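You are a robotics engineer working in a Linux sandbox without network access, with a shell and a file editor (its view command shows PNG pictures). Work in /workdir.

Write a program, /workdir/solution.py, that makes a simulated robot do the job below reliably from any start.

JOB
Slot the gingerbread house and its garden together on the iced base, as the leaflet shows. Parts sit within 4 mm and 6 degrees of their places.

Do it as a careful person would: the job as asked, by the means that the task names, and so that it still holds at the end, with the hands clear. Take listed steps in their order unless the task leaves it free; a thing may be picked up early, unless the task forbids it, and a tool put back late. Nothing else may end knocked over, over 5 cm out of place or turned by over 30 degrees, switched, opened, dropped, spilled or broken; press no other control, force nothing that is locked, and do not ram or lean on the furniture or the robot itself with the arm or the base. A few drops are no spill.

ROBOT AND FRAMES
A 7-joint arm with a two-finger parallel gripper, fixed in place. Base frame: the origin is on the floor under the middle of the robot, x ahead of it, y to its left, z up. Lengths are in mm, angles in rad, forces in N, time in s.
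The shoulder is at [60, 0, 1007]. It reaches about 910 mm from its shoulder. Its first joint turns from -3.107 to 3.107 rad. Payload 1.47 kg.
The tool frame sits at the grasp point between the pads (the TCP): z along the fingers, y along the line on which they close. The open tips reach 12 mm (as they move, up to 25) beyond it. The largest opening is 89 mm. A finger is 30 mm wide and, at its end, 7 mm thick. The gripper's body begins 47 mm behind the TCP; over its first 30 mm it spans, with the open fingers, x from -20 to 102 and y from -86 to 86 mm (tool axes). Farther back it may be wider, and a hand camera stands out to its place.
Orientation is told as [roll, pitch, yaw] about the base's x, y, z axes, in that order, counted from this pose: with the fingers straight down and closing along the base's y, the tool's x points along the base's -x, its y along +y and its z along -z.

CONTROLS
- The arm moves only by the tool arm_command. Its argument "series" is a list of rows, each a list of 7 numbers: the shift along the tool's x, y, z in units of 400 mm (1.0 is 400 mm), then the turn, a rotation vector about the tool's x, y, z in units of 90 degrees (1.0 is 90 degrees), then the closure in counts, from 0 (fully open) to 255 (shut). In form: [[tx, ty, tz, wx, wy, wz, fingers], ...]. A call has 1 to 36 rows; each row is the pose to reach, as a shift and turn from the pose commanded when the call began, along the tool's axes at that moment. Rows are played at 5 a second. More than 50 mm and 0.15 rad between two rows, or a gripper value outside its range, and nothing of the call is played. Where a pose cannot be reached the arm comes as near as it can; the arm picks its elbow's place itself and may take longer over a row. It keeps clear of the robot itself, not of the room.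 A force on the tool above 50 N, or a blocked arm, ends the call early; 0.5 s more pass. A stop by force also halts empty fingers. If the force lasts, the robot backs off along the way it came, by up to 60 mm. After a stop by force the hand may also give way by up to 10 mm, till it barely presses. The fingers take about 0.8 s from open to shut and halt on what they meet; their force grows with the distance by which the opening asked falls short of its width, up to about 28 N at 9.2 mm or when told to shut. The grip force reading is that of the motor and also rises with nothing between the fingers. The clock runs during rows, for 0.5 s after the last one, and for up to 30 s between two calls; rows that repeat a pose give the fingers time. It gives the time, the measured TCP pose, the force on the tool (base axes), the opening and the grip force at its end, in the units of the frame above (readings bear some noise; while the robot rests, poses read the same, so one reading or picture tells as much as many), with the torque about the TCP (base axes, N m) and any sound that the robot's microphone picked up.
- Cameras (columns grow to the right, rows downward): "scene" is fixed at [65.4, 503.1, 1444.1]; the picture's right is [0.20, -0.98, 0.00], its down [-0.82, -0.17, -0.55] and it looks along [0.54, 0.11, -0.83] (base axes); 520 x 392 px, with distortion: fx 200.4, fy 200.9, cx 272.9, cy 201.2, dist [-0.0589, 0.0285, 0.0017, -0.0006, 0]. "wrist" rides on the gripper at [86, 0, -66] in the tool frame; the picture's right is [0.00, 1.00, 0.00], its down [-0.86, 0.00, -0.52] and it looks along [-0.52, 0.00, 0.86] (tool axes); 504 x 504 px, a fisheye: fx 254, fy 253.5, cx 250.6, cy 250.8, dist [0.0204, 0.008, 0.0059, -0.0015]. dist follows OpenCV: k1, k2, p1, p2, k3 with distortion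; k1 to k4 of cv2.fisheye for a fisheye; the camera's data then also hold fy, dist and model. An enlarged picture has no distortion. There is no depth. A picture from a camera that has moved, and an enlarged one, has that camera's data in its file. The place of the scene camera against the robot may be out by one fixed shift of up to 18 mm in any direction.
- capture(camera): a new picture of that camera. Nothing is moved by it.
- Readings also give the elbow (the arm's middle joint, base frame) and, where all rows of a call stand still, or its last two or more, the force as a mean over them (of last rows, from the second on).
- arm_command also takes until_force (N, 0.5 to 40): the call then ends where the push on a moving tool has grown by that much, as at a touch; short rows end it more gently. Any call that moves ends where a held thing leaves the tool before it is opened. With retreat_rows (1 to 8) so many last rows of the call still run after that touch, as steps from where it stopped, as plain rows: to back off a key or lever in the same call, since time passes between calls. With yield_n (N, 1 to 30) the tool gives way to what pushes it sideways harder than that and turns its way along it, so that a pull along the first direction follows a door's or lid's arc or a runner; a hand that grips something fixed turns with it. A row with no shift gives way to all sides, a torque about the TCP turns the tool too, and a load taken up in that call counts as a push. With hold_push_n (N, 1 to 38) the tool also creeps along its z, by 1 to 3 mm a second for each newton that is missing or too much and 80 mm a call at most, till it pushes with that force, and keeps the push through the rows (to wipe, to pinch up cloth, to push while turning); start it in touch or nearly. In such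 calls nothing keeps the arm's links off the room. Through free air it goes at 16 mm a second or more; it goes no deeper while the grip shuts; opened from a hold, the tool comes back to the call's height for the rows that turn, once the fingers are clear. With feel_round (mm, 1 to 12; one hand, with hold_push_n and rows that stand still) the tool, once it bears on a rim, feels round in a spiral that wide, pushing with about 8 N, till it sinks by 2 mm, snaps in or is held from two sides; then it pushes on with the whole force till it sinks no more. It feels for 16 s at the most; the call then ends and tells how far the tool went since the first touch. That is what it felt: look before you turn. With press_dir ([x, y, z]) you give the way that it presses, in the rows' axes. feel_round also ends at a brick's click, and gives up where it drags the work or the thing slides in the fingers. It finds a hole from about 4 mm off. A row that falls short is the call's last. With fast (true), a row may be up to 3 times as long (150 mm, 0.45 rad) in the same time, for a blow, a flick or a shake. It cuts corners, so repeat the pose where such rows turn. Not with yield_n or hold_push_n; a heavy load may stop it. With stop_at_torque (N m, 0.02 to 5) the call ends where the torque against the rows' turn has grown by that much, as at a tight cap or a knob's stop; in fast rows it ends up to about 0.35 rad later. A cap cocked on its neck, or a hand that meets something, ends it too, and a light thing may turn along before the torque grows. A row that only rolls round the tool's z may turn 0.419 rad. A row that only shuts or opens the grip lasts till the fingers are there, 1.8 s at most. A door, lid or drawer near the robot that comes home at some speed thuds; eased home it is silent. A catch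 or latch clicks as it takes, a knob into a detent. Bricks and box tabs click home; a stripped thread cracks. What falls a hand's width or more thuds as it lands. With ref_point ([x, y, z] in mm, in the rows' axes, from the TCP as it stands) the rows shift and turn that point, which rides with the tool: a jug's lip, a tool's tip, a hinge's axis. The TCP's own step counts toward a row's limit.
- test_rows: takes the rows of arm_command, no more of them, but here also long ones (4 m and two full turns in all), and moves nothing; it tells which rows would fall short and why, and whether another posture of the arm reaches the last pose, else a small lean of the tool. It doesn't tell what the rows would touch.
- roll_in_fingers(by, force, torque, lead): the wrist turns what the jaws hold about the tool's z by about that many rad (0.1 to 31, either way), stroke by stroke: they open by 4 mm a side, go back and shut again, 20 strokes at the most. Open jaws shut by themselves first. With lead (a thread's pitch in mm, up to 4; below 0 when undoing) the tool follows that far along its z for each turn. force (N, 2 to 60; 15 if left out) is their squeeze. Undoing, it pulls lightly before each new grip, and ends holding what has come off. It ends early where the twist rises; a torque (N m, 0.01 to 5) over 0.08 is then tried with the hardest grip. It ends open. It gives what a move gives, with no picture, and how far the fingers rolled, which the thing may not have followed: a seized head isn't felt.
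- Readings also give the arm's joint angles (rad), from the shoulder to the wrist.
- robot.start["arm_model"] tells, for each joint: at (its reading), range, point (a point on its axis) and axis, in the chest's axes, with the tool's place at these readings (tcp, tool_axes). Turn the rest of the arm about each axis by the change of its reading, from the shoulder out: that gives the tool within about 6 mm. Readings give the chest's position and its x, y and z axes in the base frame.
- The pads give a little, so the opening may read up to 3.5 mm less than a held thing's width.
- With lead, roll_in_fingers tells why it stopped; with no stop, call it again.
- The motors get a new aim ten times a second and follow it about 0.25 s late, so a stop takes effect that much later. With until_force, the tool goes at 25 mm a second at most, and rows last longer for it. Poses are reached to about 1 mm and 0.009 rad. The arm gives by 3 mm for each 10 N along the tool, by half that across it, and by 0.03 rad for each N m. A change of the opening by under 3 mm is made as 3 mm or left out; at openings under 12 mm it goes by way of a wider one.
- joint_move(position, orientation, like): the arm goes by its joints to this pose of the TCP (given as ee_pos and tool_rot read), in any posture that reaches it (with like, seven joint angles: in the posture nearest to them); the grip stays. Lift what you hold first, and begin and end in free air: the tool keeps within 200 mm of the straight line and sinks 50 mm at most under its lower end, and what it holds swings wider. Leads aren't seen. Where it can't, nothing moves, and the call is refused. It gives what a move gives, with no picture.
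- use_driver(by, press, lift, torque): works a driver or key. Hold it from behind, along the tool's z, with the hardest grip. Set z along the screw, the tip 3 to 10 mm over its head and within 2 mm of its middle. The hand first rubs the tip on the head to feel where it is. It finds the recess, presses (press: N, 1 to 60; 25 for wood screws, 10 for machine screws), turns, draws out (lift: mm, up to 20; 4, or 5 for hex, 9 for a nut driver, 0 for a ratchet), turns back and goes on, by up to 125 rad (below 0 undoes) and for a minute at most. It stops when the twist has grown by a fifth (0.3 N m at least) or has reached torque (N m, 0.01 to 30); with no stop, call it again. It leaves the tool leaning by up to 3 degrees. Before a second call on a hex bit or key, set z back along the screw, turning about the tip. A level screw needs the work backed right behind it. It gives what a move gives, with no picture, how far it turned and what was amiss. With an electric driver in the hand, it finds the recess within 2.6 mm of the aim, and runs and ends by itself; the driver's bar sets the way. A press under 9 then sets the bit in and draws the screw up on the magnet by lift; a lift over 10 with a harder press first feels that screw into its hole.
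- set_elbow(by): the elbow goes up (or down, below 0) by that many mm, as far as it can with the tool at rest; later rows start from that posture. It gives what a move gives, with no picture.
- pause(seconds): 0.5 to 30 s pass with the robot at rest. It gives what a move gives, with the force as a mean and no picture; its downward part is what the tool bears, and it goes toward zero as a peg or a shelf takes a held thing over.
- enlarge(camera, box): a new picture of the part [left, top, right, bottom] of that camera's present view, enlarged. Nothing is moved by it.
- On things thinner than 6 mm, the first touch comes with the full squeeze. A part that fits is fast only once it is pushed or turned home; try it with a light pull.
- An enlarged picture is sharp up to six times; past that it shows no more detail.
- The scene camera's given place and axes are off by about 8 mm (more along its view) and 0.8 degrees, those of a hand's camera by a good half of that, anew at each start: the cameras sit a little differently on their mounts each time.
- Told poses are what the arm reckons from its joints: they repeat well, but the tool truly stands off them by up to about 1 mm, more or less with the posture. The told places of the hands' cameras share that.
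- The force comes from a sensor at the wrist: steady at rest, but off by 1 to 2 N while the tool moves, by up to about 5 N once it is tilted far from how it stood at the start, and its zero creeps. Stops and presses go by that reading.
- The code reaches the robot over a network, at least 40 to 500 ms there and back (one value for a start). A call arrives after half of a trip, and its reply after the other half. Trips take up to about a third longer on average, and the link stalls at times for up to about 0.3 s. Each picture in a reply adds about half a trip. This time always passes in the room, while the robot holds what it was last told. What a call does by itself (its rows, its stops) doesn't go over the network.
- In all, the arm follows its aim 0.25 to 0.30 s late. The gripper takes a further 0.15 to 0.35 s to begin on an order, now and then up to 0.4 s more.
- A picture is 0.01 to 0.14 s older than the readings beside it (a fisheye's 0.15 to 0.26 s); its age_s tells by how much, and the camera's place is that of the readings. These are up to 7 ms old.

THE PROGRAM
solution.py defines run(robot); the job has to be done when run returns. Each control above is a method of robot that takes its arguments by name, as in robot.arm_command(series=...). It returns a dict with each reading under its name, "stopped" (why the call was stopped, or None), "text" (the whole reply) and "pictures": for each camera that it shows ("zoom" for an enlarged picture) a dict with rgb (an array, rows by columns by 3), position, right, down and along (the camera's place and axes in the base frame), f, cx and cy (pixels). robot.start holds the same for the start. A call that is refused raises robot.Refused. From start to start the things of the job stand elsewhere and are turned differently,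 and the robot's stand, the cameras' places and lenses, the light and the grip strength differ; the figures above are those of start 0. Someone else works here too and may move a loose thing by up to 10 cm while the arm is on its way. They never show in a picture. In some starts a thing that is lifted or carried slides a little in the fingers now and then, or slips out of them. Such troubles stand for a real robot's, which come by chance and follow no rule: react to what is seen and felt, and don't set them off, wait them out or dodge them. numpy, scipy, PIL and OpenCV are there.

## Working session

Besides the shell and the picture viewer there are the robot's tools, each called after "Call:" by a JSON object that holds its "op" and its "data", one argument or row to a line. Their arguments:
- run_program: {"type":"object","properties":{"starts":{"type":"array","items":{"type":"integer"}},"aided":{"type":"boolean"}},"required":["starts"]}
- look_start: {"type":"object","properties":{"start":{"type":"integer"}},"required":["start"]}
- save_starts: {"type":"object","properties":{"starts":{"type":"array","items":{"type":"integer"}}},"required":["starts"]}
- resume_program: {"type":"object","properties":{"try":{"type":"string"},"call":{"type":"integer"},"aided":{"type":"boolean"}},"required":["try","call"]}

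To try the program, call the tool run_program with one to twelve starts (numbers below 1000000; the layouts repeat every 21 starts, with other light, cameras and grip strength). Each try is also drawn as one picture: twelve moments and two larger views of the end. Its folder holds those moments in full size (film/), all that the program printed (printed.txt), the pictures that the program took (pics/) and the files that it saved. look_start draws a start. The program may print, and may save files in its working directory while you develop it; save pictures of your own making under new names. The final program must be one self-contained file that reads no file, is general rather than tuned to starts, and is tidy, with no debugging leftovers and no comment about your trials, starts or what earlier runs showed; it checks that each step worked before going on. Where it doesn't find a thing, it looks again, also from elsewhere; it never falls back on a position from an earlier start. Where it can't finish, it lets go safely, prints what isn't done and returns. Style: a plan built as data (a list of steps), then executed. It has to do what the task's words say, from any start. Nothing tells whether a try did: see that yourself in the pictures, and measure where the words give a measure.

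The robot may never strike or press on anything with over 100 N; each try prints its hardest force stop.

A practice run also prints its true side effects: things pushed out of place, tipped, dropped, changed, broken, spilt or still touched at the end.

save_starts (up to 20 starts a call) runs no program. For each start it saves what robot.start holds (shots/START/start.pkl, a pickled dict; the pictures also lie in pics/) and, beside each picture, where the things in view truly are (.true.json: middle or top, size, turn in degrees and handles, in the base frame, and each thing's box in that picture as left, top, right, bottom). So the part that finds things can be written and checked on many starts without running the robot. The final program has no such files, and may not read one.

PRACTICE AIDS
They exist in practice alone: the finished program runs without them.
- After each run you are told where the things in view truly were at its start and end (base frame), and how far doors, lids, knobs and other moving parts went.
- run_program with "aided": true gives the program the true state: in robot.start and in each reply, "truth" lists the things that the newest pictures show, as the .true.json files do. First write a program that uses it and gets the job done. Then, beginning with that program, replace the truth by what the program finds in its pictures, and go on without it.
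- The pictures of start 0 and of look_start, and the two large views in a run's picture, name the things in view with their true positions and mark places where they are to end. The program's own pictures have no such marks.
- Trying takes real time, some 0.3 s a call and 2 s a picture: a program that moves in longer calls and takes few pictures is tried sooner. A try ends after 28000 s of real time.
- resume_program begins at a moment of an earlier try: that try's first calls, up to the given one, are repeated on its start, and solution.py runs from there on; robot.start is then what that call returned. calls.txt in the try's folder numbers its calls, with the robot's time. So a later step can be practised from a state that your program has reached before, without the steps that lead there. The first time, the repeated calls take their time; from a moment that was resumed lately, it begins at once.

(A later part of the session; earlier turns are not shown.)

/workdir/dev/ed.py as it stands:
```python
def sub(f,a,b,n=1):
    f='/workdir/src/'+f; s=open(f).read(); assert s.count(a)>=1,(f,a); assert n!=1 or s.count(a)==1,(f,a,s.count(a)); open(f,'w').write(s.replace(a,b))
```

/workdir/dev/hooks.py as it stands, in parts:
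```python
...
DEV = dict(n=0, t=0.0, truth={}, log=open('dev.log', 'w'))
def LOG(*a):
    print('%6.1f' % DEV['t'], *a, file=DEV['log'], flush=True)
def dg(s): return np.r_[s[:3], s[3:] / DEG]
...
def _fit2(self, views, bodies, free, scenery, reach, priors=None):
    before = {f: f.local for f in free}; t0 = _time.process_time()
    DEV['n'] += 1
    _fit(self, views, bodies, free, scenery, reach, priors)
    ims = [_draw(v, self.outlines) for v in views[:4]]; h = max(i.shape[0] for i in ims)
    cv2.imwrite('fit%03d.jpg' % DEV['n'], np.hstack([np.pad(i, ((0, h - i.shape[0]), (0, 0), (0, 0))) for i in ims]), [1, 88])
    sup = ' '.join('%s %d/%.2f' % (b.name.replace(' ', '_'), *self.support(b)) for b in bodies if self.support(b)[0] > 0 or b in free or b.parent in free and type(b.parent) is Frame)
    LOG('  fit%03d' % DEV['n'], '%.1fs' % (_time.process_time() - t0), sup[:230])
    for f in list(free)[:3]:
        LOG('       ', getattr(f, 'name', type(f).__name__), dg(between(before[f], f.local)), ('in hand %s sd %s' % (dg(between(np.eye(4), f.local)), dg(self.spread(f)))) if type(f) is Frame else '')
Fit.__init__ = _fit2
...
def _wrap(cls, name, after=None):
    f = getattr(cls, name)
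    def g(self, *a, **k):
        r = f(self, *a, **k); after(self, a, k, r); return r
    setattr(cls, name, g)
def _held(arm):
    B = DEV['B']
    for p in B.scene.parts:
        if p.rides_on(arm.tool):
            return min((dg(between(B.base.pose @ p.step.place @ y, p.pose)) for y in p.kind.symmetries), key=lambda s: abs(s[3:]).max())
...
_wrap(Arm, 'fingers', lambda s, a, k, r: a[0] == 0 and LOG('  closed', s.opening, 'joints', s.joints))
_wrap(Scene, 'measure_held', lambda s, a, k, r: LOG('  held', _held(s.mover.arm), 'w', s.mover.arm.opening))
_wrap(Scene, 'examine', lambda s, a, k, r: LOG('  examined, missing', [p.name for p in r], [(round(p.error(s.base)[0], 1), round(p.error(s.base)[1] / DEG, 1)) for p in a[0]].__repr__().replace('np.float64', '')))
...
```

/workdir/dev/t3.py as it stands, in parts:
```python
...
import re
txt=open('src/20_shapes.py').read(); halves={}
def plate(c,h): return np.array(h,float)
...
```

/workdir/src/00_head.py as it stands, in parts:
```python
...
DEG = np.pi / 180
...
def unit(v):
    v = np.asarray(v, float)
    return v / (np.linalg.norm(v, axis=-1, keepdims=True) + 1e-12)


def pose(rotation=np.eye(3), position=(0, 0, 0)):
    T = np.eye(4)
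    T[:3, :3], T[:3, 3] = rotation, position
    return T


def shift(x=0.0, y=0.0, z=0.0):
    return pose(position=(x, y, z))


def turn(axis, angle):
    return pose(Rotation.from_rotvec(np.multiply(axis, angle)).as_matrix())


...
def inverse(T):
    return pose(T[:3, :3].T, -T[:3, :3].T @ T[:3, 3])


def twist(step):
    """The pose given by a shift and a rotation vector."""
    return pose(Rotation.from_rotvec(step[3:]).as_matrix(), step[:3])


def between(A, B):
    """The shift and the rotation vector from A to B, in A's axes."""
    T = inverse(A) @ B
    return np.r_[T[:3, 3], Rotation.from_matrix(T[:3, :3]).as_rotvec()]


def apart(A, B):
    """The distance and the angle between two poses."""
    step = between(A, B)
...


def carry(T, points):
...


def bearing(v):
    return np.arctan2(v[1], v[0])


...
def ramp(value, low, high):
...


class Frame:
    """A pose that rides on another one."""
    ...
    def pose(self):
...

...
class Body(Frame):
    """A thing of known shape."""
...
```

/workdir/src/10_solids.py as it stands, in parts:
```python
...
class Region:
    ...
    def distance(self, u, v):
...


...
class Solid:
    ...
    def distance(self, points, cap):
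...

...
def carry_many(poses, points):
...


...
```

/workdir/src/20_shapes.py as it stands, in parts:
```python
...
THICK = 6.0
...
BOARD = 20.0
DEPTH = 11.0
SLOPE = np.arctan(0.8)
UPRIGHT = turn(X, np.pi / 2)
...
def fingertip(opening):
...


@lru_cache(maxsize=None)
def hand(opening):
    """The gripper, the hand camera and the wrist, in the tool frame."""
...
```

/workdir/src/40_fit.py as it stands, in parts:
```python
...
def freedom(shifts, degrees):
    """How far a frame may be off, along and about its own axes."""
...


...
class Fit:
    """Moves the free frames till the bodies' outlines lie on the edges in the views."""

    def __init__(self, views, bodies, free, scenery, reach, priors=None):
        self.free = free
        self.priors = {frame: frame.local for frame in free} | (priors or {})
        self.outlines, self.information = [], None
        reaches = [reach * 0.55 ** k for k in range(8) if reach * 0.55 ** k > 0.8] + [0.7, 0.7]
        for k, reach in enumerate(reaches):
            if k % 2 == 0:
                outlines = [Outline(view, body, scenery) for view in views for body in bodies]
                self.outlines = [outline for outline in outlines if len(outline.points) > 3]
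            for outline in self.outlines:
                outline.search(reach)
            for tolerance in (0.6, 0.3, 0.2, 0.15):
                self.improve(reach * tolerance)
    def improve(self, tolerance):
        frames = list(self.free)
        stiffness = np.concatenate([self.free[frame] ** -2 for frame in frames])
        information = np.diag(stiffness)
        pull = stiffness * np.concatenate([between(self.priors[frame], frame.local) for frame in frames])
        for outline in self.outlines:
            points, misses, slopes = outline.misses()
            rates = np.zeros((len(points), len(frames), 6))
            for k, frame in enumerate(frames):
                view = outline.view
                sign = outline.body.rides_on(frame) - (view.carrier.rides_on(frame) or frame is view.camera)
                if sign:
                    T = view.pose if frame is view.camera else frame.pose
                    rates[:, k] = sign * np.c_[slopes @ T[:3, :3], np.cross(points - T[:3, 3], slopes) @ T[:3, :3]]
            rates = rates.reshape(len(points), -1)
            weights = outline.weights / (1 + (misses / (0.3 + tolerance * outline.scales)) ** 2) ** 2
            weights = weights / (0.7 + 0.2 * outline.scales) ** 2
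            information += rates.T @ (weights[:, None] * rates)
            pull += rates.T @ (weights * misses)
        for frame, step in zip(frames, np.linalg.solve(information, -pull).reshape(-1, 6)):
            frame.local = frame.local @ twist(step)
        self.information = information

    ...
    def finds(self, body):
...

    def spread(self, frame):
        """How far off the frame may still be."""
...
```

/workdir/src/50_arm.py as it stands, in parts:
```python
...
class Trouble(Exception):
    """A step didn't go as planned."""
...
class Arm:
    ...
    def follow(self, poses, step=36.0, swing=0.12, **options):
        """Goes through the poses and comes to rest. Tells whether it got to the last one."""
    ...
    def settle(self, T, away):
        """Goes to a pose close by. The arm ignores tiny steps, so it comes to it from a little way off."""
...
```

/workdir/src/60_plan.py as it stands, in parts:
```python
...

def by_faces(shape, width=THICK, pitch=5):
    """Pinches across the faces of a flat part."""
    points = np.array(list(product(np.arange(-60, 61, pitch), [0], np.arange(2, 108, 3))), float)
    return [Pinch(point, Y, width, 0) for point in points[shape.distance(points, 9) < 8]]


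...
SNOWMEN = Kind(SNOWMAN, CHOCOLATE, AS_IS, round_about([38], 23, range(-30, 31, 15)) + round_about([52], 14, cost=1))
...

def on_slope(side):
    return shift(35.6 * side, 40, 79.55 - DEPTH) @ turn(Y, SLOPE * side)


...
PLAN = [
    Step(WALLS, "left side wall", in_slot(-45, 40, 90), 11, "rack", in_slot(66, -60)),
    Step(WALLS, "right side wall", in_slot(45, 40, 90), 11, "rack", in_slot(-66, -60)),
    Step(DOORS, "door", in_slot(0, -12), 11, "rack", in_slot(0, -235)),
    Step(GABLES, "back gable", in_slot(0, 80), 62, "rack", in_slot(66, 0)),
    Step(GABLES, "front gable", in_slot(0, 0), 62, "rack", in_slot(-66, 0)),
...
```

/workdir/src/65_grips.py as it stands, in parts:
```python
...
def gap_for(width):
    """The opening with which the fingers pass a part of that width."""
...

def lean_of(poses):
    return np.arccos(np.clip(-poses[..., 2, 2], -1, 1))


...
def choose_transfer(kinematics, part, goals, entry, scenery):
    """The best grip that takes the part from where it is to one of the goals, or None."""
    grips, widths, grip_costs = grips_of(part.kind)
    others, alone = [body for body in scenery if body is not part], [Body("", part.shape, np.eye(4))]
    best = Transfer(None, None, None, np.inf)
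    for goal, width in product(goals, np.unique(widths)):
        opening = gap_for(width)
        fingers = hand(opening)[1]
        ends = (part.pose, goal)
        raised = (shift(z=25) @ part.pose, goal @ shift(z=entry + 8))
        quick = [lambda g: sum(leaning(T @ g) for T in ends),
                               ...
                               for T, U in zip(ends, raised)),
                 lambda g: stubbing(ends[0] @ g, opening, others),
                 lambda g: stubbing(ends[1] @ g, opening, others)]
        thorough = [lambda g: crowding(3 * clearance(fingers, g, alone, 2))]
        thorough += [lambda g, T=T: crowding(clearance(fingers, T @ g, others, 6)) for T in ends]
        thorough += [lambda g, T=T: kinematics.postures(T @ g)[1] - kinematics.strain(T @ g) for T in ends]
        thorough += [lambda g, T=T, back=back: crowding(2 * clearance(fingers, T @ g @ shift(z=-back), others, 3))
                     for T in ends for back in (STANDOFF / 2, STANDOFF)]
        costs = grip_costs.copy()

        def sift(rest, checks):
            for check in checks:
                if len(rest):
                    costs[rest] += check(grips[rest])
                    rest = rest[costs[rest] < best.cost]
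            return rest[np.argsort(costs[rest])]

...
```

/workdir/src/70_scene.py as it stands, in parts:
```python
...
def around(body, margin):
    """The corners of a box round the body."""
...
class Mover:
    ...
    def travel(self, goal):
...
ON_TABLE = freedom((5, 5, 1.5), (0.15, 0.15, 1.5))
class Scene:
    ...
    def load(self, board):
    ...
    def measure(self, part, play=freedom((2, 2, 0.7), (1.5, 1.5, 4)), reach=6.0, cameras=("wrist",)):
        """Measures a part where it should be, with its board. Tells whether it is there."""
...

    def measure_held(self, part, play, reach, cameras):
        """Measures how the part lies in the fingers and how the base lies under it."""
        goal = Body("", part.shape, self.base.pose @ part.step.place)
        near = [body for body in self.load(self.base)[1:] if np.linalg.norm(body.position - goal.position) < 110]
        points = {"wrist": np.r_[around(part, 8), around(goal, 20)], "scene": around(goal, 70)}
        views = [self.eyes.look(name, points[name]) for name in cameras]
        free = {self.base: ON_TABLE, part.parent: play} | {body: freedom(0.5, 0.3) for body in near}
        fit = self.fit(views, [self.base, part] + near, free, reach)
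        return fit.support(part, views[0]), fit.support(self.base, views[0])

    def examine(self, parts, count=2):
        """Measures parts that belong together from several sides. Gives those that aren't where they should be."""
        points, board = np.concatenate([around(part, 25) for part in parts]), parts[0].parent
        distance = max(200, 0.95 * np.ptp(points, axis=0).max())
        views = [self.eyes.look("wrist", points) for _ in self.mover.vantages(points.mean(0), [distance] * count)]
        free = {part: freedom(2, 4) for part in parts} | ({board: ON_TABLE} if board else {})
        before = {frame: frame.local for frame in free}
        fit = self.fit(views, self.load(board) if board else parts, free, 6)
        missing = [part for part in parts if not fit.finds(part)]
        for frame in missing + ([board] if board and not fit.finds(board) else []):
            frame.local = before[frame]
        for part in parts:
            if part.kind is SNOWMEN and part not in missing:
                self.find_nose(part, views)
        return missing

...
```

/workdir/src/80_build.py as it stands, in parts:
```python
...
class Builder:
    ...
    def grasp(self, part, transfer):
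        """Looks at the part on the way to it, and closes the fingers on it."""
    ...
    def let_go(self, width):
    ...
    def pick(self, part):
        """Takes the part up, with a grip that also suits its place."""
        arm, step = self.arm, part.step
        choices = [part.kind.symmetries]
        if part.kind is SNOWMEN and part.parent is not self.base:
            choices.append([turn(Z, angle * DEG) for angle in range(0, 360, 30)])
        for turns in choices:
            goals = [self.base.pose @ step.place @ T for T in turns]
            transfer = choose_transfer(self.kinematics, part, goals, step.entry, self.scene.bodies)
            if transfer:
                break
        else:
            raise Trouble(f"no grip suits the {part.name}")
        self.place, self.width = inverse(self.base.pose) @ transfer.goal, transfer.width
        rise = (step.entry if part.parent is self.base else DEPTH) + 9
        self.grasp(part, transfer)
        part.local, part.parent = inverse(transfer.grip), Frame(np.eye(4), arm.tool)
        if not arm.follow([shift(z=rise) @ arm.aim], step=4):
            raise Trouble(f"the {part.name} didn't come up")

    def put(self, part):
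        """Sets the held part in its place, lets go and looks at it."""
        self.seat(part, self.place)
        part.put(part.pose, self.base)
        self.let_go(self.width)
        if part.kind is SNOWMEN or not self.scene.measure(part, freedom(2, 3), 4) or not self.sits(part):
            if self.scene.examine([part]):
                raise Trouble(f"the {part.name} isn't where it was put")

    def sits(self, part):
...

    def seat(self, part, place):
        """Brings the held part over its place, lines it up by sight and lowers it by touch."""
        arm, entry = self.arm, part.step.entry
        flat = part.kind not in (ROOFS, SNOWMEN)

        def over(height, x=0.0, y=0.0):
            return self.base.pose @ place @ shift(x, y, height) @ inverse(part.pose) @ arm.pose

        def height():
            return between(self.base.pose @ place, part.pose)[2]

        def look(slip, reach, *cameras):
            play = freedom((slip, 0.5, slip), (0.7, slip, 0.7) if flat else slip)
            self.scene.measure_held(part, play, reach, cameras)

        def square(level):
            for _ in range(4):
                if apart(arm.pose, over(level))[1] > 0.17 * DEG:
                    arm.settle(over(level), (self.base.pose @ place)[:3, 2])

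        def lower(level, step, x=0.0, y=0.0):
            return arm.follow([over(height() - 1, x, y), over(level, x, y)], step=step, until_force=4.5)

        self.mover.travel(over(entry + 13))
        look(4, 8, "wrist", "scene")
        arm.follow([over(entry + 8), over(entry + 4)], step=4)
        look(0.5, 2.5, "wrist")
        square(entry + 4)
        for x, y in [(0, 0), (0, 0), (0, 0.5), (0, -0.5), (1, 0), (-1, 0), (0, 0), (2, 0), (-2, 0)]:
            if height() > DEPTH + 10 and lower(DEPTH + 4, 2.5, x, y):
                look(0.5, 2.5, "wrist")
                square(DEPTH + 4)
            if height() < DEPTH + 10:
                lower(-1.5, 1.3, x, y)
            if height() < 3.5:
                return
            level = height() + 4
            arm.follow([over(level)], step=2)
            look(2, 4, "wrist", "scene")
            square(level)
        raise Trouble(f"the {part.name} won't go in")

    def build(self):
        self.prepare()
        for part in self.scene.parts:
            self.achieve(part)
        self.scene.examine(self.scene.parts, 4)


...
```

View /workdir/v/a.png

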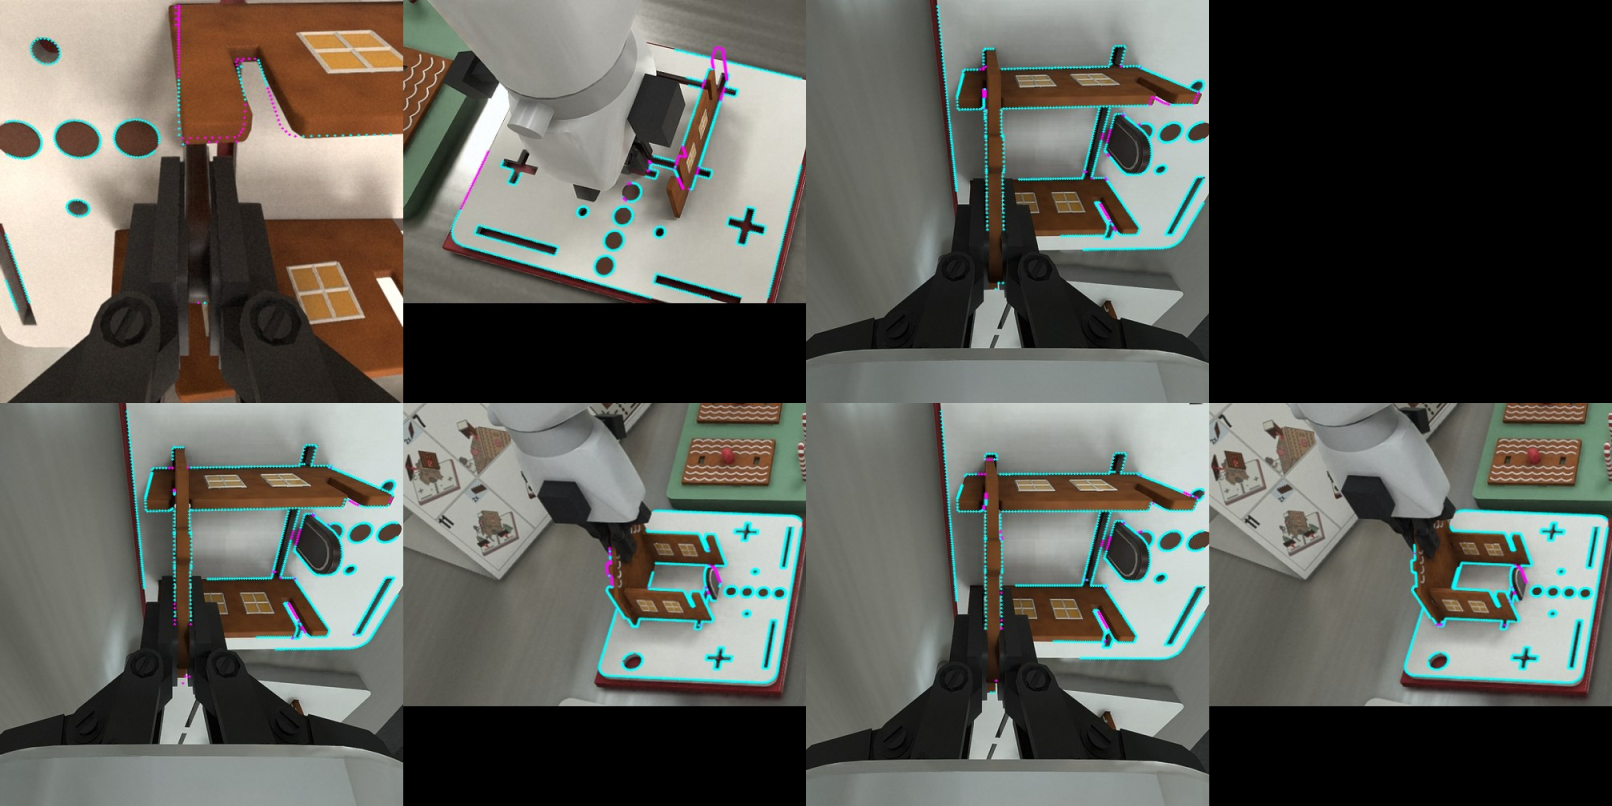

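```bash
cd /workdir && cat > /tmp/e.py <<'EOF'
exec(open('/workdir/dev/ed.py').read())
sub('20_shapes.py','DEPTH = 11.0\n','DEPTH = 8.0\nSTOCK_DEPTH = 11.0\n')
s=open('/workdir/src/60_plan.py').read()
import re
s=re.sub(r'("rack"|"tray"), in_slot\(',r'\1, in_stock(',s).replace('), 11, ','), DEPTH, ')
s=s.replace('''def on_slope(''','''def in_stock(x, y):
    return shift(x, y, -STOCK_DEPTH)


def on_slope(''')
open('/workdir/src/60_plan.py','w').write(s)
# fit: faint sensitivities carry more bias than news
sub('40_fit.py','''                    rates[:, k] = sign * np.c_[slopes @ T[:3, :3], np.cross(points - T[:3, 3], slopes) @ T[:3, :3]]
''','''                    own = slopes @ T[:3, :3]
                    own *= np.abs(unit(own)) > self.FAINT
                    rates[:, k] = sign * np.c_[own, np.cross(carry(inverse(T), points), own)]
''')
sub('40_fit.py','''    """Moves the free frames till the bodies' outlines lie on the edges in the views."""
''','''    """Moves the free frames till the bodies' outlines lie on the edges in the views.

    An edge has no say in a shift that hardly moves it, such as a shift along a plate seen edge on.
    """

    FAINT = 0.12
''')
s=open('/workdir/src/65_grips.py').read()
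a=s.index('@lru_cache'); b=s.index('def lean_of(')
s=s[:a]+'''def grip_costs(shape, poses, width):
    """How poorly the pads hold a shape from each of the tool's poses: infinite where they can't."""
    pads = np.array(list(product(np.arange(-13.5, 14, 3), (-0.5, 0.5), np.arange(-37, 0, 3))))
    points = pads * (1, width, 1) + Z * fingertip(width)
    touched = carry_many(poses, points)
    gaps = shape.distance(touched)
    touch = (gaps < 1.0) * ramp(-pads[:, 2], -1, 12)
    area = 9 * np.minimum(touch[:, pads[:, 1] < 0].sum(1), touch[:, pads[:, 1] > 0].sum(1))
    share = touch / (touch.sum(1, keepdims=True) + 1e-9)
    lever = np.abs((share * touched[..., 0]).sum(1) - shape.points[:, 0].mean())
    part = carry_many(np.linalg.inv(poses), shape.points[::8])
    unfit = (hand(gap_for(width))[1].distance(part).min(1) < 1) | (gaps.min(1) < -0.8) | (area < 12)
    return (2 * np.log(900 / np.clip(area, 1, 900)) + lever / 20 + np.abs(share @ points[:, 0]) / 15
            + 1.5 * ramp(-part[..., 0].mean(1), 0, 15) + np.where(unfit, np.inf, 0))


@lru_cache(maxsize=None)
def grips_of(kind):
    """Every way to hold a part: the tool's poses in the part's frame, the widths and the costs."""
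    rolls, found = np.array([turn(Y, angle * DEG) for angle in range(0, 360, 10)]), []
    for point, axis, width, cost in kind.pinches:
        bites = [(0, 12)] if width < 10 else list(product((-10, -5, 0, 5, 10), (2, 5, 8, 12, 16, 20)))
        across = unit(np.cross(axis, -Z if abs(axis[2]) < 0.9 else X))
        poses = np.concatenate([pose(np.c_[side * across, side * axis, np.cross(across, axis)], point) @ rolls
                                @ shift(-offset, 0, bite - fingertip(width)) for side in (1, -1) for offset, bite in bites])
        costs = cost + grip_costs(kind.shape, poses, width)
        found.append([column[costs < np.inf] for column in (poses, np.full(len(poses), float(width)), costs)])
    return [np.concatenate(column) for column in zip(*found)]


'''+s[b:]
s=s.replace('grips, widths, grip_costs = grips_of','grips, widths, own_costs = grips_of').replace('costs = grip_costs.copy()','costs = own_costs.copy()')
open('/workdir/src/65_grips.py','w').write(s)

sub('60_plan.py','''def by_faces(''','''class Hold(Frame):
    """Where a part is pinched: y across the pads, and z towards what is up at the part's goal."""

    def __init__(self, tool, part, transfer):
        up = unit((transfer.goal @ transfer.grip)[2, :3] * (1, 0, 1))
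        super().__init__(pose(np.c_[np.cross(Y, up), Y, up], Z * (fingertip(transfer.width) - 10)), tool)
        self.first, self.width, self.flat = self.local, transfer.width, transfer.width < THICK + 1
        part.local, part.parent = inverse(transfer.grip @ self.local), self

    def play(self, slip):
        """How far the part may have slid since it was last seen. The pads keep a flat one parallel."""
        aside = 0.15 if self.flat else slip / 2
        return freedom((slip / 3, 0.4, slip), (aside, slip / 2, aside))

    def likeliest(self):
        return self.first @ twist(between(self.first, self.local) * ((1, 0, 1, 0, 1, 0) if self.flat else 1))


def by_faces(''')
s=open('/workdir/src/70_scene.py').read()
a=s.index('    def measure_held('); b=s.index('    def examine(')
s=s[:a]+'''    def measure_held(self, part, slip, reach, cameras):
        """Measures how the part lies in the fingers and how the base lies under it. Tells whether the base is there."""
        goal, hold = Body("", part.shape, self.base.pose @ part.step.place), part.parent
        near = [body for body in self.load(self.base)[1:] if np.linalg.norm(body.position - goal.position) < 110]
        points = {"wrist": np.r_[around(part, 8), around(goal, 20)], "scene": around(goal, 70)}
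        views = [self.eyes.look(name, points[name]) for name in cameras]
        free = {self.base: ON_TABLE, hold: hold.play(slip)} | {body: freedom(0.5, 0.3) for body in near}
        fit = self.fit(views, [self.base, part] + near, free, reach, {hold: hold.likeliest()})
        return any(fit.finds(body) for body in [self.base] + near)

'''+s[b:]
open('/workdir/src/70_scene.py','w').write(s)

sub('80_build.py','''        self.place, self.width = inverse(self.base.pose) @ transfer.goal, transfer.width
        rise = (step.entry if part.parent is self.base else DEPTH) + 9
        self.grasp(part, transfer)
        part.local, part.parent = inverse(transfer.grip), Frame(np.eye(4), arm.tool)
''','''        self.place = inverse(self.base.pose) @ transfer.goal
        rise = (step.entry if part.parent is self.base else STOCK_DEPTH) + 9
        self.grasp(part, transfer)
        Hold(arm.tool, part, transfer)
''')
sub('80_build.py','''        part.put(part.pose, self.base)
        self.let_go(self.width)
        if part.kind is SNOWMEN or not self.scene.measure(part, freedom(2, 3), 4) or not self.sits(part):
            if self.scene.examine([part]):
                raise Trouble(f"the {part.name} isn't where it was put")
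''','''        width = part.parent.width
        part.put(self.base.pose @ self.place, self.base)
        self.let_go(width)
        if self.scene.examine([part]):
            raise Trouble(f"the {part.name} isn't where it was put")
''')
s=open('/workdir/src/80_build.py').read()
a=s.index('    def seat('); b=s.index('    def build(')
s=s[:a]+'''    def seat(self, part, place):
        """Brings the held part over its place, lines it up by sight and lowers it by touch."""
        arm, entry = self.arm, part.step.entry
        caught = 6.0 if part.parent.flat else 4.0

        def over(height, x=0.0, y=0.0):
            return self.base.pose @ place @ shift(x, y, height) @ inverse(part.pose) @ arm.pose

        def height():
            return between(self.base.pose @ place, part.pose)[2]

        def look(slip, reach, *cameras):
            if arm.opening < 2 or not self.scene.measure_held(part, slip, reach, cameras):
                raise Trouble(f"the {part.name} or the base is gone")

        def square(level):
            for _ in range(3):
                if apart(arm.pose, over(level))[1] > 0.2 * DEG:
                    arm.settle(over(level), (self.base.pose @ place)[:3, 2])

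        def lower(level, step, x=0.0, y=0.0):
            return arm.follow([over(height() - 1, x, y), over(level, x, y)], step=step, until_force=4.5)

        self.mover.travel(over(entry + 18))
        look(4, 8, "wrist", "scene")
        if apart(arm.pose, over(entry + 12))[0] > 8:
            arm.follow([over(entry + 14)], step=4)
        for x, y in [(0, 0), (0, 0), (0, 0.5), (0, -0.5), (1, 0), (-1, 0), (0, 0), (2, 0), (-2, 0)]:
            for level in (entry + 5, DEPTH + 5):
                if height() > level + 4:
                    if not lower(level, 3, x, y):
                        break
                    look(2, 5, "wrist")
                    square(level)
            else:
                lower(-1.5, 1.3, x, y)
            if height() > caught:
                look(4, 7, "wrist", "scene")
            if height() <= caught:
                return
            level = max(height() + 4, DEPTH + 4)
            arm.follow([over(level)], step=2)
            look(2, 5, "wrist", "scene")
            square(level)
        raise Trouble(f"the {part.name} won't go in")

'''+s[b:]
open('/workdir/src/80_build.py','w').write(s)

s=open('/workdir/dev/hooks.py').read()
s=s.replace("('in hand %s sd %s' % (dg(between(np.eye(4), f.local)), dg(self.spread(f)))) if type(f) is Frame else ''","('IH %s sd %s' % (dg(between(f.first, f.local)), dg(self.spread(f)))) if type(f) is Hold else ''").replace('type(b.parent) is Frame','type(b.parent) is Hold')
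s=s.replace("LOG('  held', _held(s.mover.arm), 'w', s.mover.arm.opening))","LOG('  held', _held(s.mover.arm), 'IH', dg(between(a[0].parent.first, a[0].parent.local)).round(1), 'w', s.mover.arm.opening, _truth(a[0])))")
s+='''
def _truth(p):
    """the true middle in the part's believed frame, and true yaw and tilt"""
    c = carry(p.pose, p.shape.centre); key = p.name.split()[-1]
    ts = [x for x in DEV['truth'] if key in x['name'] and np.linalg.norm(np.array(x['centre']) - c) < 30]
    if not ts: return ''
    x = min(ts, key=lambda x: np.linalg.norm(np.array(x['centre']) - c))
    return 'TRUE %s yaw %.1f tilt %s' % (carry(inverse(p.pose), x['centre']).round(1) - p.shape.centre.round(1), (x['yaw'] - bearing(p.pose[:, 0]) / DEG + 90) % 180 - 90, x['tilt'])
class _Spy:
    def __init__(s, r): s.r = r
    def note(s, x): DEV['truth'] = x.get('truth', []) + [t for t in DEV['truth'] if DEV.get('tt') == DEV['t']]; DEV['tt'] = DEV['t']; return x
    def capture(s, **k): return s.note(s.r.capture(**k))
    def enlarge(s, **k): return s.note(s.r.enlarge(**k))
_wrap(Eyes, '__init__', lambda s, a, k, r: setattr(s, 'robot', _Spy(s.robot)))
_wrap(Scene, 'examine', lambda s, a, k, r: len(a[0]) == 1 and LOG('  examined', _truth(a[0][0])))
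_wrap(Scene, 'measure', lambda s, a, k, r: LOG('  measured', r, _truth(a[0])))
'''
open('/workdir/dev/hooks.py','w').write(s)
EOF
python3 /tmp/e.py; cat > /tmp/t4.py <<'EOF'
exec(open('/workdir/dev/S.py').read())
import resource
for k in {s.kind:s for s in PLAN}.values():
    t0=time.time(); g=grips_of(k.kind); print(k.label,len(g[0]),'%.1fs'%(time.time()-t0),resource.getrusage(0).ru_maxrss//1000)
EOF
python3 /tmp/t4.py; grep -n Step src/60_plan.py | head -5; ./build.sh dev/hooks.py
```

```text
right side wall 27811 1.8s 156
door 11286 0.4s 156
front gable 29880 2.7s 161
snowman 6282 3.9s 265
right roof panel 2424 1.6s 267
chimney 4320 0.3s 274
right dark tree half 17008 0.8s 274
right light tree half 17328 0.8s 274
right candy cane 9740 1.9s 274
right fence 15254 0.6s 274
7:Step = namedtuple("Step", "kind label place entry board stock")
90:    Step(WALLS, "left side wall", in_slot(-45, 40, 90), DEPTH, "rack", in_stock(66, -60)),
91:    Step(WALLS, "right side wall", in_slot(45, 40, 90), DEPTH, "rack", in_stock(-66, -60)),
92:    Step(DOORS, "door", in_slot(0, -12), DEPTH, "rack", in_stock(0, -235)),
93:    Step(GABLES, "back gable", in_slot(0, 80), 62, "rack", in_stock(66, 0)),
```

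Call:
{"op": "run_program", "data": {
  "starts": [0,2,4,5],
  "aided": true
}}

```text
start 0: the program ran to its end; ended at 656 s after 320 calls; force stops 0; side effects: none; picture: runs/016_start0/film.png
truly, at the start (base frame, mm): iced house base middle [436.0, 403.0, 750.0], turned -50.0 degrees; gingerbread side wall middle [181.0, 676.0, 780.0], turned -47.0 degrees; gingerbread gable middle [225.0, 717.0, 803.0], turned -47.0 degrees; dark tree half middle [114.0, 660.0, 782.0], turned -47.0 degrees; light tree half middle [205.0, 562.0, 787.0], turned -47.0 degrees; gingerbread fence middle [93.0, 595.0, 767.0], turned -47.0 degrees; gingerbread roof panel middle [646.0, 259.0, 772.0], turned -46.0 degrees; candy cane middle [550.0, 196.0, 782.0], turned -46.0 degrees; gingerbread side wall middle [271.0, 580.0, 780.0], turned -47.0 degrees; gingerbread gable middle [314.0, 621.0, 803.0], turned -47.0 degrees; dark tree half middle [159.0, 612.0, 782.0], turned -47.0 degrees; light tree half middle [250.0, 514.0, 787.0], turned -47.0 degrees; gingerbread fence middle [183.0, 498.0, 767.0], turned -47.0 degrees; gingerbread roof panel middle [736.0, 167.0, 772.0], turned -46.0 degrees; candy cane middle [592.0, 153.0, 782.0], turned -46.0 degrees; chocolate door middle [97.0, 509.0, 773.0], turned -47.0 degrees
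truly, at the end (base frame, mm): iced house base middle [436.0, 403.0, 750.0], turned -50.0 degrees; gingerbread side wall middle [495.0, 394.0, 783.0], turned -140.0 degrees; gingerbread gable middle [436.0, 403.0, 806.0], turned -50.0 degrees; dark tree half middle [114.0, 660.0, 782.0], turned -47.0 degrees; light tree half middle [205.0, 562.0, 787.0], turned -47.0 degrees; gingerbread fence middle [93.0, 595.0, 767.0], turned -47.0 degrees; gingerbread roof panel middle [646.0, 259.0, 772.0], turned -46.0 degrees; candy cane middle [550.0, 196.0, 782.0], turned -46.0 degrees; gingerbread side wall middle [438.0, 463.0, 783.0], turned -140.0 degrees; gingerbread gable middle [497.0, 455.0, 806.0], turned 130.0 degrees; dark tree half middle [159.0, 612.0, 782.0], turned -47.0 degrees; light tree half middle [250.0, 514.0, 787.0], turned -47.0 degrees; gingerbread fence middle [183.0, 498.0, 767.0], turned -47.0 degrees; gingerbread roof panel middle [736.0, 167.0, 772.0], turned -46.0 degrees; candy cane middle [592.0, 153.0, 782.0], turned -46.0 degrees; chocolate door middle [426.0, 395.0, 776.0], turned 130.0 degrees
EXC Trouble("the snowman can't be put in its place")

start 2: the program ran to its end; ended at 1398 s after 751 calls; force stops 0; side effects: none; picture: runs/016_start2/film.png
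truly, at the start (base frame, mm): iced house base middle [410.0, 432.0, 750.0], turned 137.0 degrees; gingerbread side wall middle [157.0, 773.0, 780.0], turned -48.0 degrees; gingerbread gable middle [202.0, 814.0, 803.0], turned -48.0 degrees; dark tree half middle [90.0, 758.0, 782.0], turned -48.0 degrees; light tree half middle [180.0, 659.0, 787.0], turned -48.0 degrees; gingerbread fence middle [68.0, 693.0, 767.0], turned -48.0 degrees; gingerbread roof panel middle [605.0, 274.0, 772.0], turned -45.0 degrees; candy cane middle [510.0, 209.0, 782.0], turned -45.0 degrees; gingerbread side wall middle [246.0, 675.0, 780.0], turned -48.0 degrees; gingerbread gable middle [290.0, 716.0, 803.0], turned -48.0 degrees; dark tree half middle [134.0, 709.0, 782.0], turned -48.0 degrees; light tree half middle [224.0, 610.0, 787.0], turned -48.0 degrees; gingerbread fence middle [157.0, 595.0, 767.0], turned -48.0 degrees; gingerbread roof panel middle [696.0, 184.0, 772.0], turned -45.0 degrees; candy cane middle [552.0, 167.0, 782.0], turned -45.0 degrees; chocolate door middle [72.0, 607.0, 773.0], turned -48.0 degrees
truly, at the end (base frame, mm): iced house base middle [410.0, 432.0, 750.0], turned 137.0 degrees; gingerbread side wall middle [350.0, 433.0, 783.0], turned 47.0 degrees; gingerbread gable middle [204.0, 774.0, 803.0], turned -58.0 degrees; dark tree half middle [85.0, 738.0, 782.0], turned -58.0 degrees; light tree half middle [156.0, 625.0, 787.0], turned -58.0 degrees; gingerbread fence middle [52.0, 677.0, 767.0], turned -58.0 degrees; gingerbread roof panel middle [605.0, 274.0, 772.0], turned -45.0 degrees; candy cane middle [510.0, 209.0, 782.0], turned -45.0 degrees; gingerbread side wall middle [416.0, 372.0, 787.0], turned 47.0 degrees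; gingerbread gable middle [269.0, 659.0, 803.0], turned -58.0 degrees; dark tree half middle [120.0, 682.0, 782.0], turned -58.0 degrees; light tree half middle [192.0, 569.0, 787.0], turned -57.0 degrees; gingerbread fence middle [123.0, 565.0, 767.0], turned -60.0 degrees; gingerbread roof panel middle [696.0, 184.0, 772.0], turned -45.0 degrees; candy cane middle [552.0, 167.0, 782.0], turned -45.0 degrees; chocolate door middle [418.0, 441.0, 776.0], turned 137.0 degrees
EXC Trouble("the back gable can't be put in its place")

start 4: the program ran to its end; ended at 1200 s after 809 calls; force stops 0; side effects: gh roof0 broken; gh roof0 is still touched; picture: runs/016_start4/film.png
truly, at the start (base frame, mm): iced house base middle [526.0, 57.0, 750.0], turned -92.0 degrees; gingerbread side wall middle [665.0, 431.0, 780.0], turned -92.0 degrees; gingerbread gable middle [725.0, 430.0, 803.0], turned -92.0 degrees; dark tree half middle [606.0, 467.0, 782.0], turned -92.0 degrees; light tree half middle [603.0, 333.0, 787.0], turned -92.0 degrees; gingerbread fence middle [545.0, 434.0, 767.0], turned -92.0 degrees; gingerbread roof panel middle [588.0, -176.0, 772.0], turned -90.0 degrees; candy cane middle [475.0, -154.0, 782.0], turned -90.0 degrees; gingerbread side wall middle [662.0, 299.0, 780.0], turned -92.0 degrees; gingerbread gable middle [722.0, 298.0, 803.0], turned -92.0 degrees; dark tree half middle [605.0, 401.0, 782.0], turned -92.0 degrees; light tree half middle [601.0, 267.0, 787.0], turned -92.0 degrees; gingerbread fence middle [542.0, 303.0, 767.0], turned -92.0 degrees; gingerbread roof panel middle [588.0, -304.0, 772.0], turned -90.0 degrees; candy cane middle [475.0, -214.0, 782.0], turned -90.0 degrees; chocolate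 door middle [489.0, 370.0, 773.0], turned -92.0 degrees
truly, at the end (base frame, mm): iced house base middle [526.0, 57.0, 750.0], turned -92.0 degrees; gingerbread side wall middle [565.0, 11.0, 783.0], turned -2.0 degrees; gingerbread gable middle [526.0, 56.0, 806.0], turned -92.0 degrees; dark tree half middle [590.0, 448.0, 782.0], turned -99.0 degrees; light tree half middle [570.0, 315.0, 787.0], turned -98.0 degrees; gingerbread fence middle [526.0, 423.0, 767.0], turned -99.0 degrees; gingerbread roof panel middle [552.0, 86.0, 984.0], turned 125.0 degrees; candy cane middle [475.0, -154.0, 782.0], turned -90.0 degrees; gingerbread side wall middle [567.0, 100.0, 783.0], turned -2.0 degrees; gingerbread gable middle [606.0, 54.0, 806.0], turned 89.0 degrees; dark tree half middle [580.0, 383.0, 782.0], turned -99.0 degrees; light tree half middle [560.0, 250.0, 787.0], turned -98.0 degrees; gingerbread fence middle [505.0, 292.0, 767.0], turned -99.0 degrees; gingerbread roof panel middle [588.0, -304.0, 772.0], turned -90.0 degrees; candy cane middle [475.0, -214.0, 782.0], turned -90.0 degrees; chocolate door middle [514.0, 58.0, 776.0], turned 88.0 degrees
EXC Trouble("the left roof panel can't be put in its place")

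start 5: the program ran to its end; ended at 1622 s after 872 calls; force stops 0; side effects: none; picture: runs/016_start5/film.png
truly, at the start (base frame, mm): iced house base middle [510.0, 115.0, 750.0], turned -90.0 degrees; gingerbread side wall middle [594.0, 493.0, 780.0], turned -100.0 degrees; gingerbread gable middle [653.0, 482.0, 803.0], turned -100.0 degrees; dark tree half middle [542.0, 538.0, 782.0], turned -101.0 degrees; light tree half middle [517.0, 406.0, 787.0], turned -100.0 degrees; gingerbread fence middle [476.0, 515.0, 767.0], turned -100.0 degrees; gingerbread roof panel middle [520.0, -117.0, 772.0], turned -89.0 degrees; candy cane middle [406.0, -98.0, 782.0], turned -89.0 degrees; gingerbread side wall middle [570.0, 364.0, 780.0], turned -100.0 degrees; gingerbread gable middle [629.0, 353.0, 803.0], turned -100.0 degrees; dark tree half middle [530.0, 473.0, 782.0], turned -100.0 degrees; light tree half middle [505.0, 341.0, 787.0], turned -100.0 degrees; gingerbread fence middle [452.0, 385.0, 767.0], turned -100.0 degrees; gingerbread roof panel middle [523.0, -245.0, 772.0], turned -89.0 degrees; candy cane middle [408.0, -158.0, 782.0], turned -89.0 degrees; chocolate door middle [410.0, 460.0, 773.0], turned -100.0 degrees
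truly, at the end (base frame, mm): iced house base middle [510.0, 115.0, 750.0], turned -90.0 degrees; gingerbread side wall middle [550.0, 70.0, 787.0], turned 0.0 degrees; gingerbread gable middle [509.0, 114.0, 807.0], turned -90.0 degrees; dark tree half middle [542.0, 538.0, 782.0], turned -100.0 degrees; light tree half middle [518.0, 406.0, 787.0], turned -100.0 degrees; gingerbread fence middle [477.0, 515.0, 767.0], turned -100.0 degrees; gingerbread roof panel middle [551.0, 174.0, 838.0], turned 70.0 degrees; candy cane middle [406.0, -98.0, 782.0], turned -89.0 degrees; gingerbread side wall middle [550.0, 160.0, 783.0], turned 0.0 degrees; gingerbread gable middle [589.0, 117.0, 810.0], turned 90.0 degrees; dark tree half middle [530.0, 473.0, 782.0], turned -100.0 degrees; light tree half middle [506.0, 341.0, 787.0], turned -100.0 degrees; gingerbread fence middle [453.0, 385.0, 767.0], turned -100.0 degrees; gingerbread roof panel middle [523.0, -245.0, 772.0], turned -89.0 degrees; candy cane middle [408.0, -158.0, 782.0], turned -89.0 degrees; chocolate door middle [499.0, 115.0, 776.0], turned 90.0 degrees
EXC Trouble("the left roof panel can't be put in its place")
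```

```bash
cd /workdir; ls; wc -l src/*.py dev/*.py; cat dev/log.sh; ls runs | tail -20
```

```text
build.sh
dev
mont.py
pics
runs
shots
solution.py
src
start0
v
   113 src/00_head.py
   174 src/10_solids.py
   105 src/20_shapes.py
   120 src/30_views.py
   137 src/40_fit.py
   171 src/45_search.py
   205 src/50_arm.py
   109 src/60_plan.py
   106 src/65_grips.py
   356 src/70_scene.py
   205 src/80_build.py
    55 dev/S.py
    55 dev/ba0.py
     2 dev/ed.py
   115 dev/hooks.py
    51 dev/kin.py
     9 dev/lay.py
    77 dev/lib0.py
    12 dev/t1.py
    20 dev/t2.py
    31 dev/t3.py
    30 dev/t4.py
    17 dev/t5.py
    25 dev/t6.py
     9 dev/t7.py
    16 dev/t8.py
    16 dev/t9.py
    30 dev/util.py
    31 dev/x1.py
    22 dev/x10.py
    20 dev/x2.py
    24 dev/x3.py
     7 dev/x4.py
    21 dev/x5.py
    15 dev/x6.py
    24 dev/x7.py
    22 dev/x8.py
    26 dev/x9.py
    25 dev/xh.py
  2608 total
#!/bin/bash
# log.sh run [pattern]
grep -v '^ *[0-9.]* \{8\}' /workdir/runs/$1/dev.log | grep -E "${2:-MOVE|DONE|TROUBLE|STOP|SHORT|Error|examined|nose|dragged|line }" | cut -c1-${3:-150}
013_start2
013_start3
013_start4
013_start5
013_start6
013_start8
014_start0
014_start2
014_start3
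014_start4
014_start5
014_start8
015_start2
015_start4
015_start5
015_start8
016_start0
016_start2
016_start4
016_start5
```

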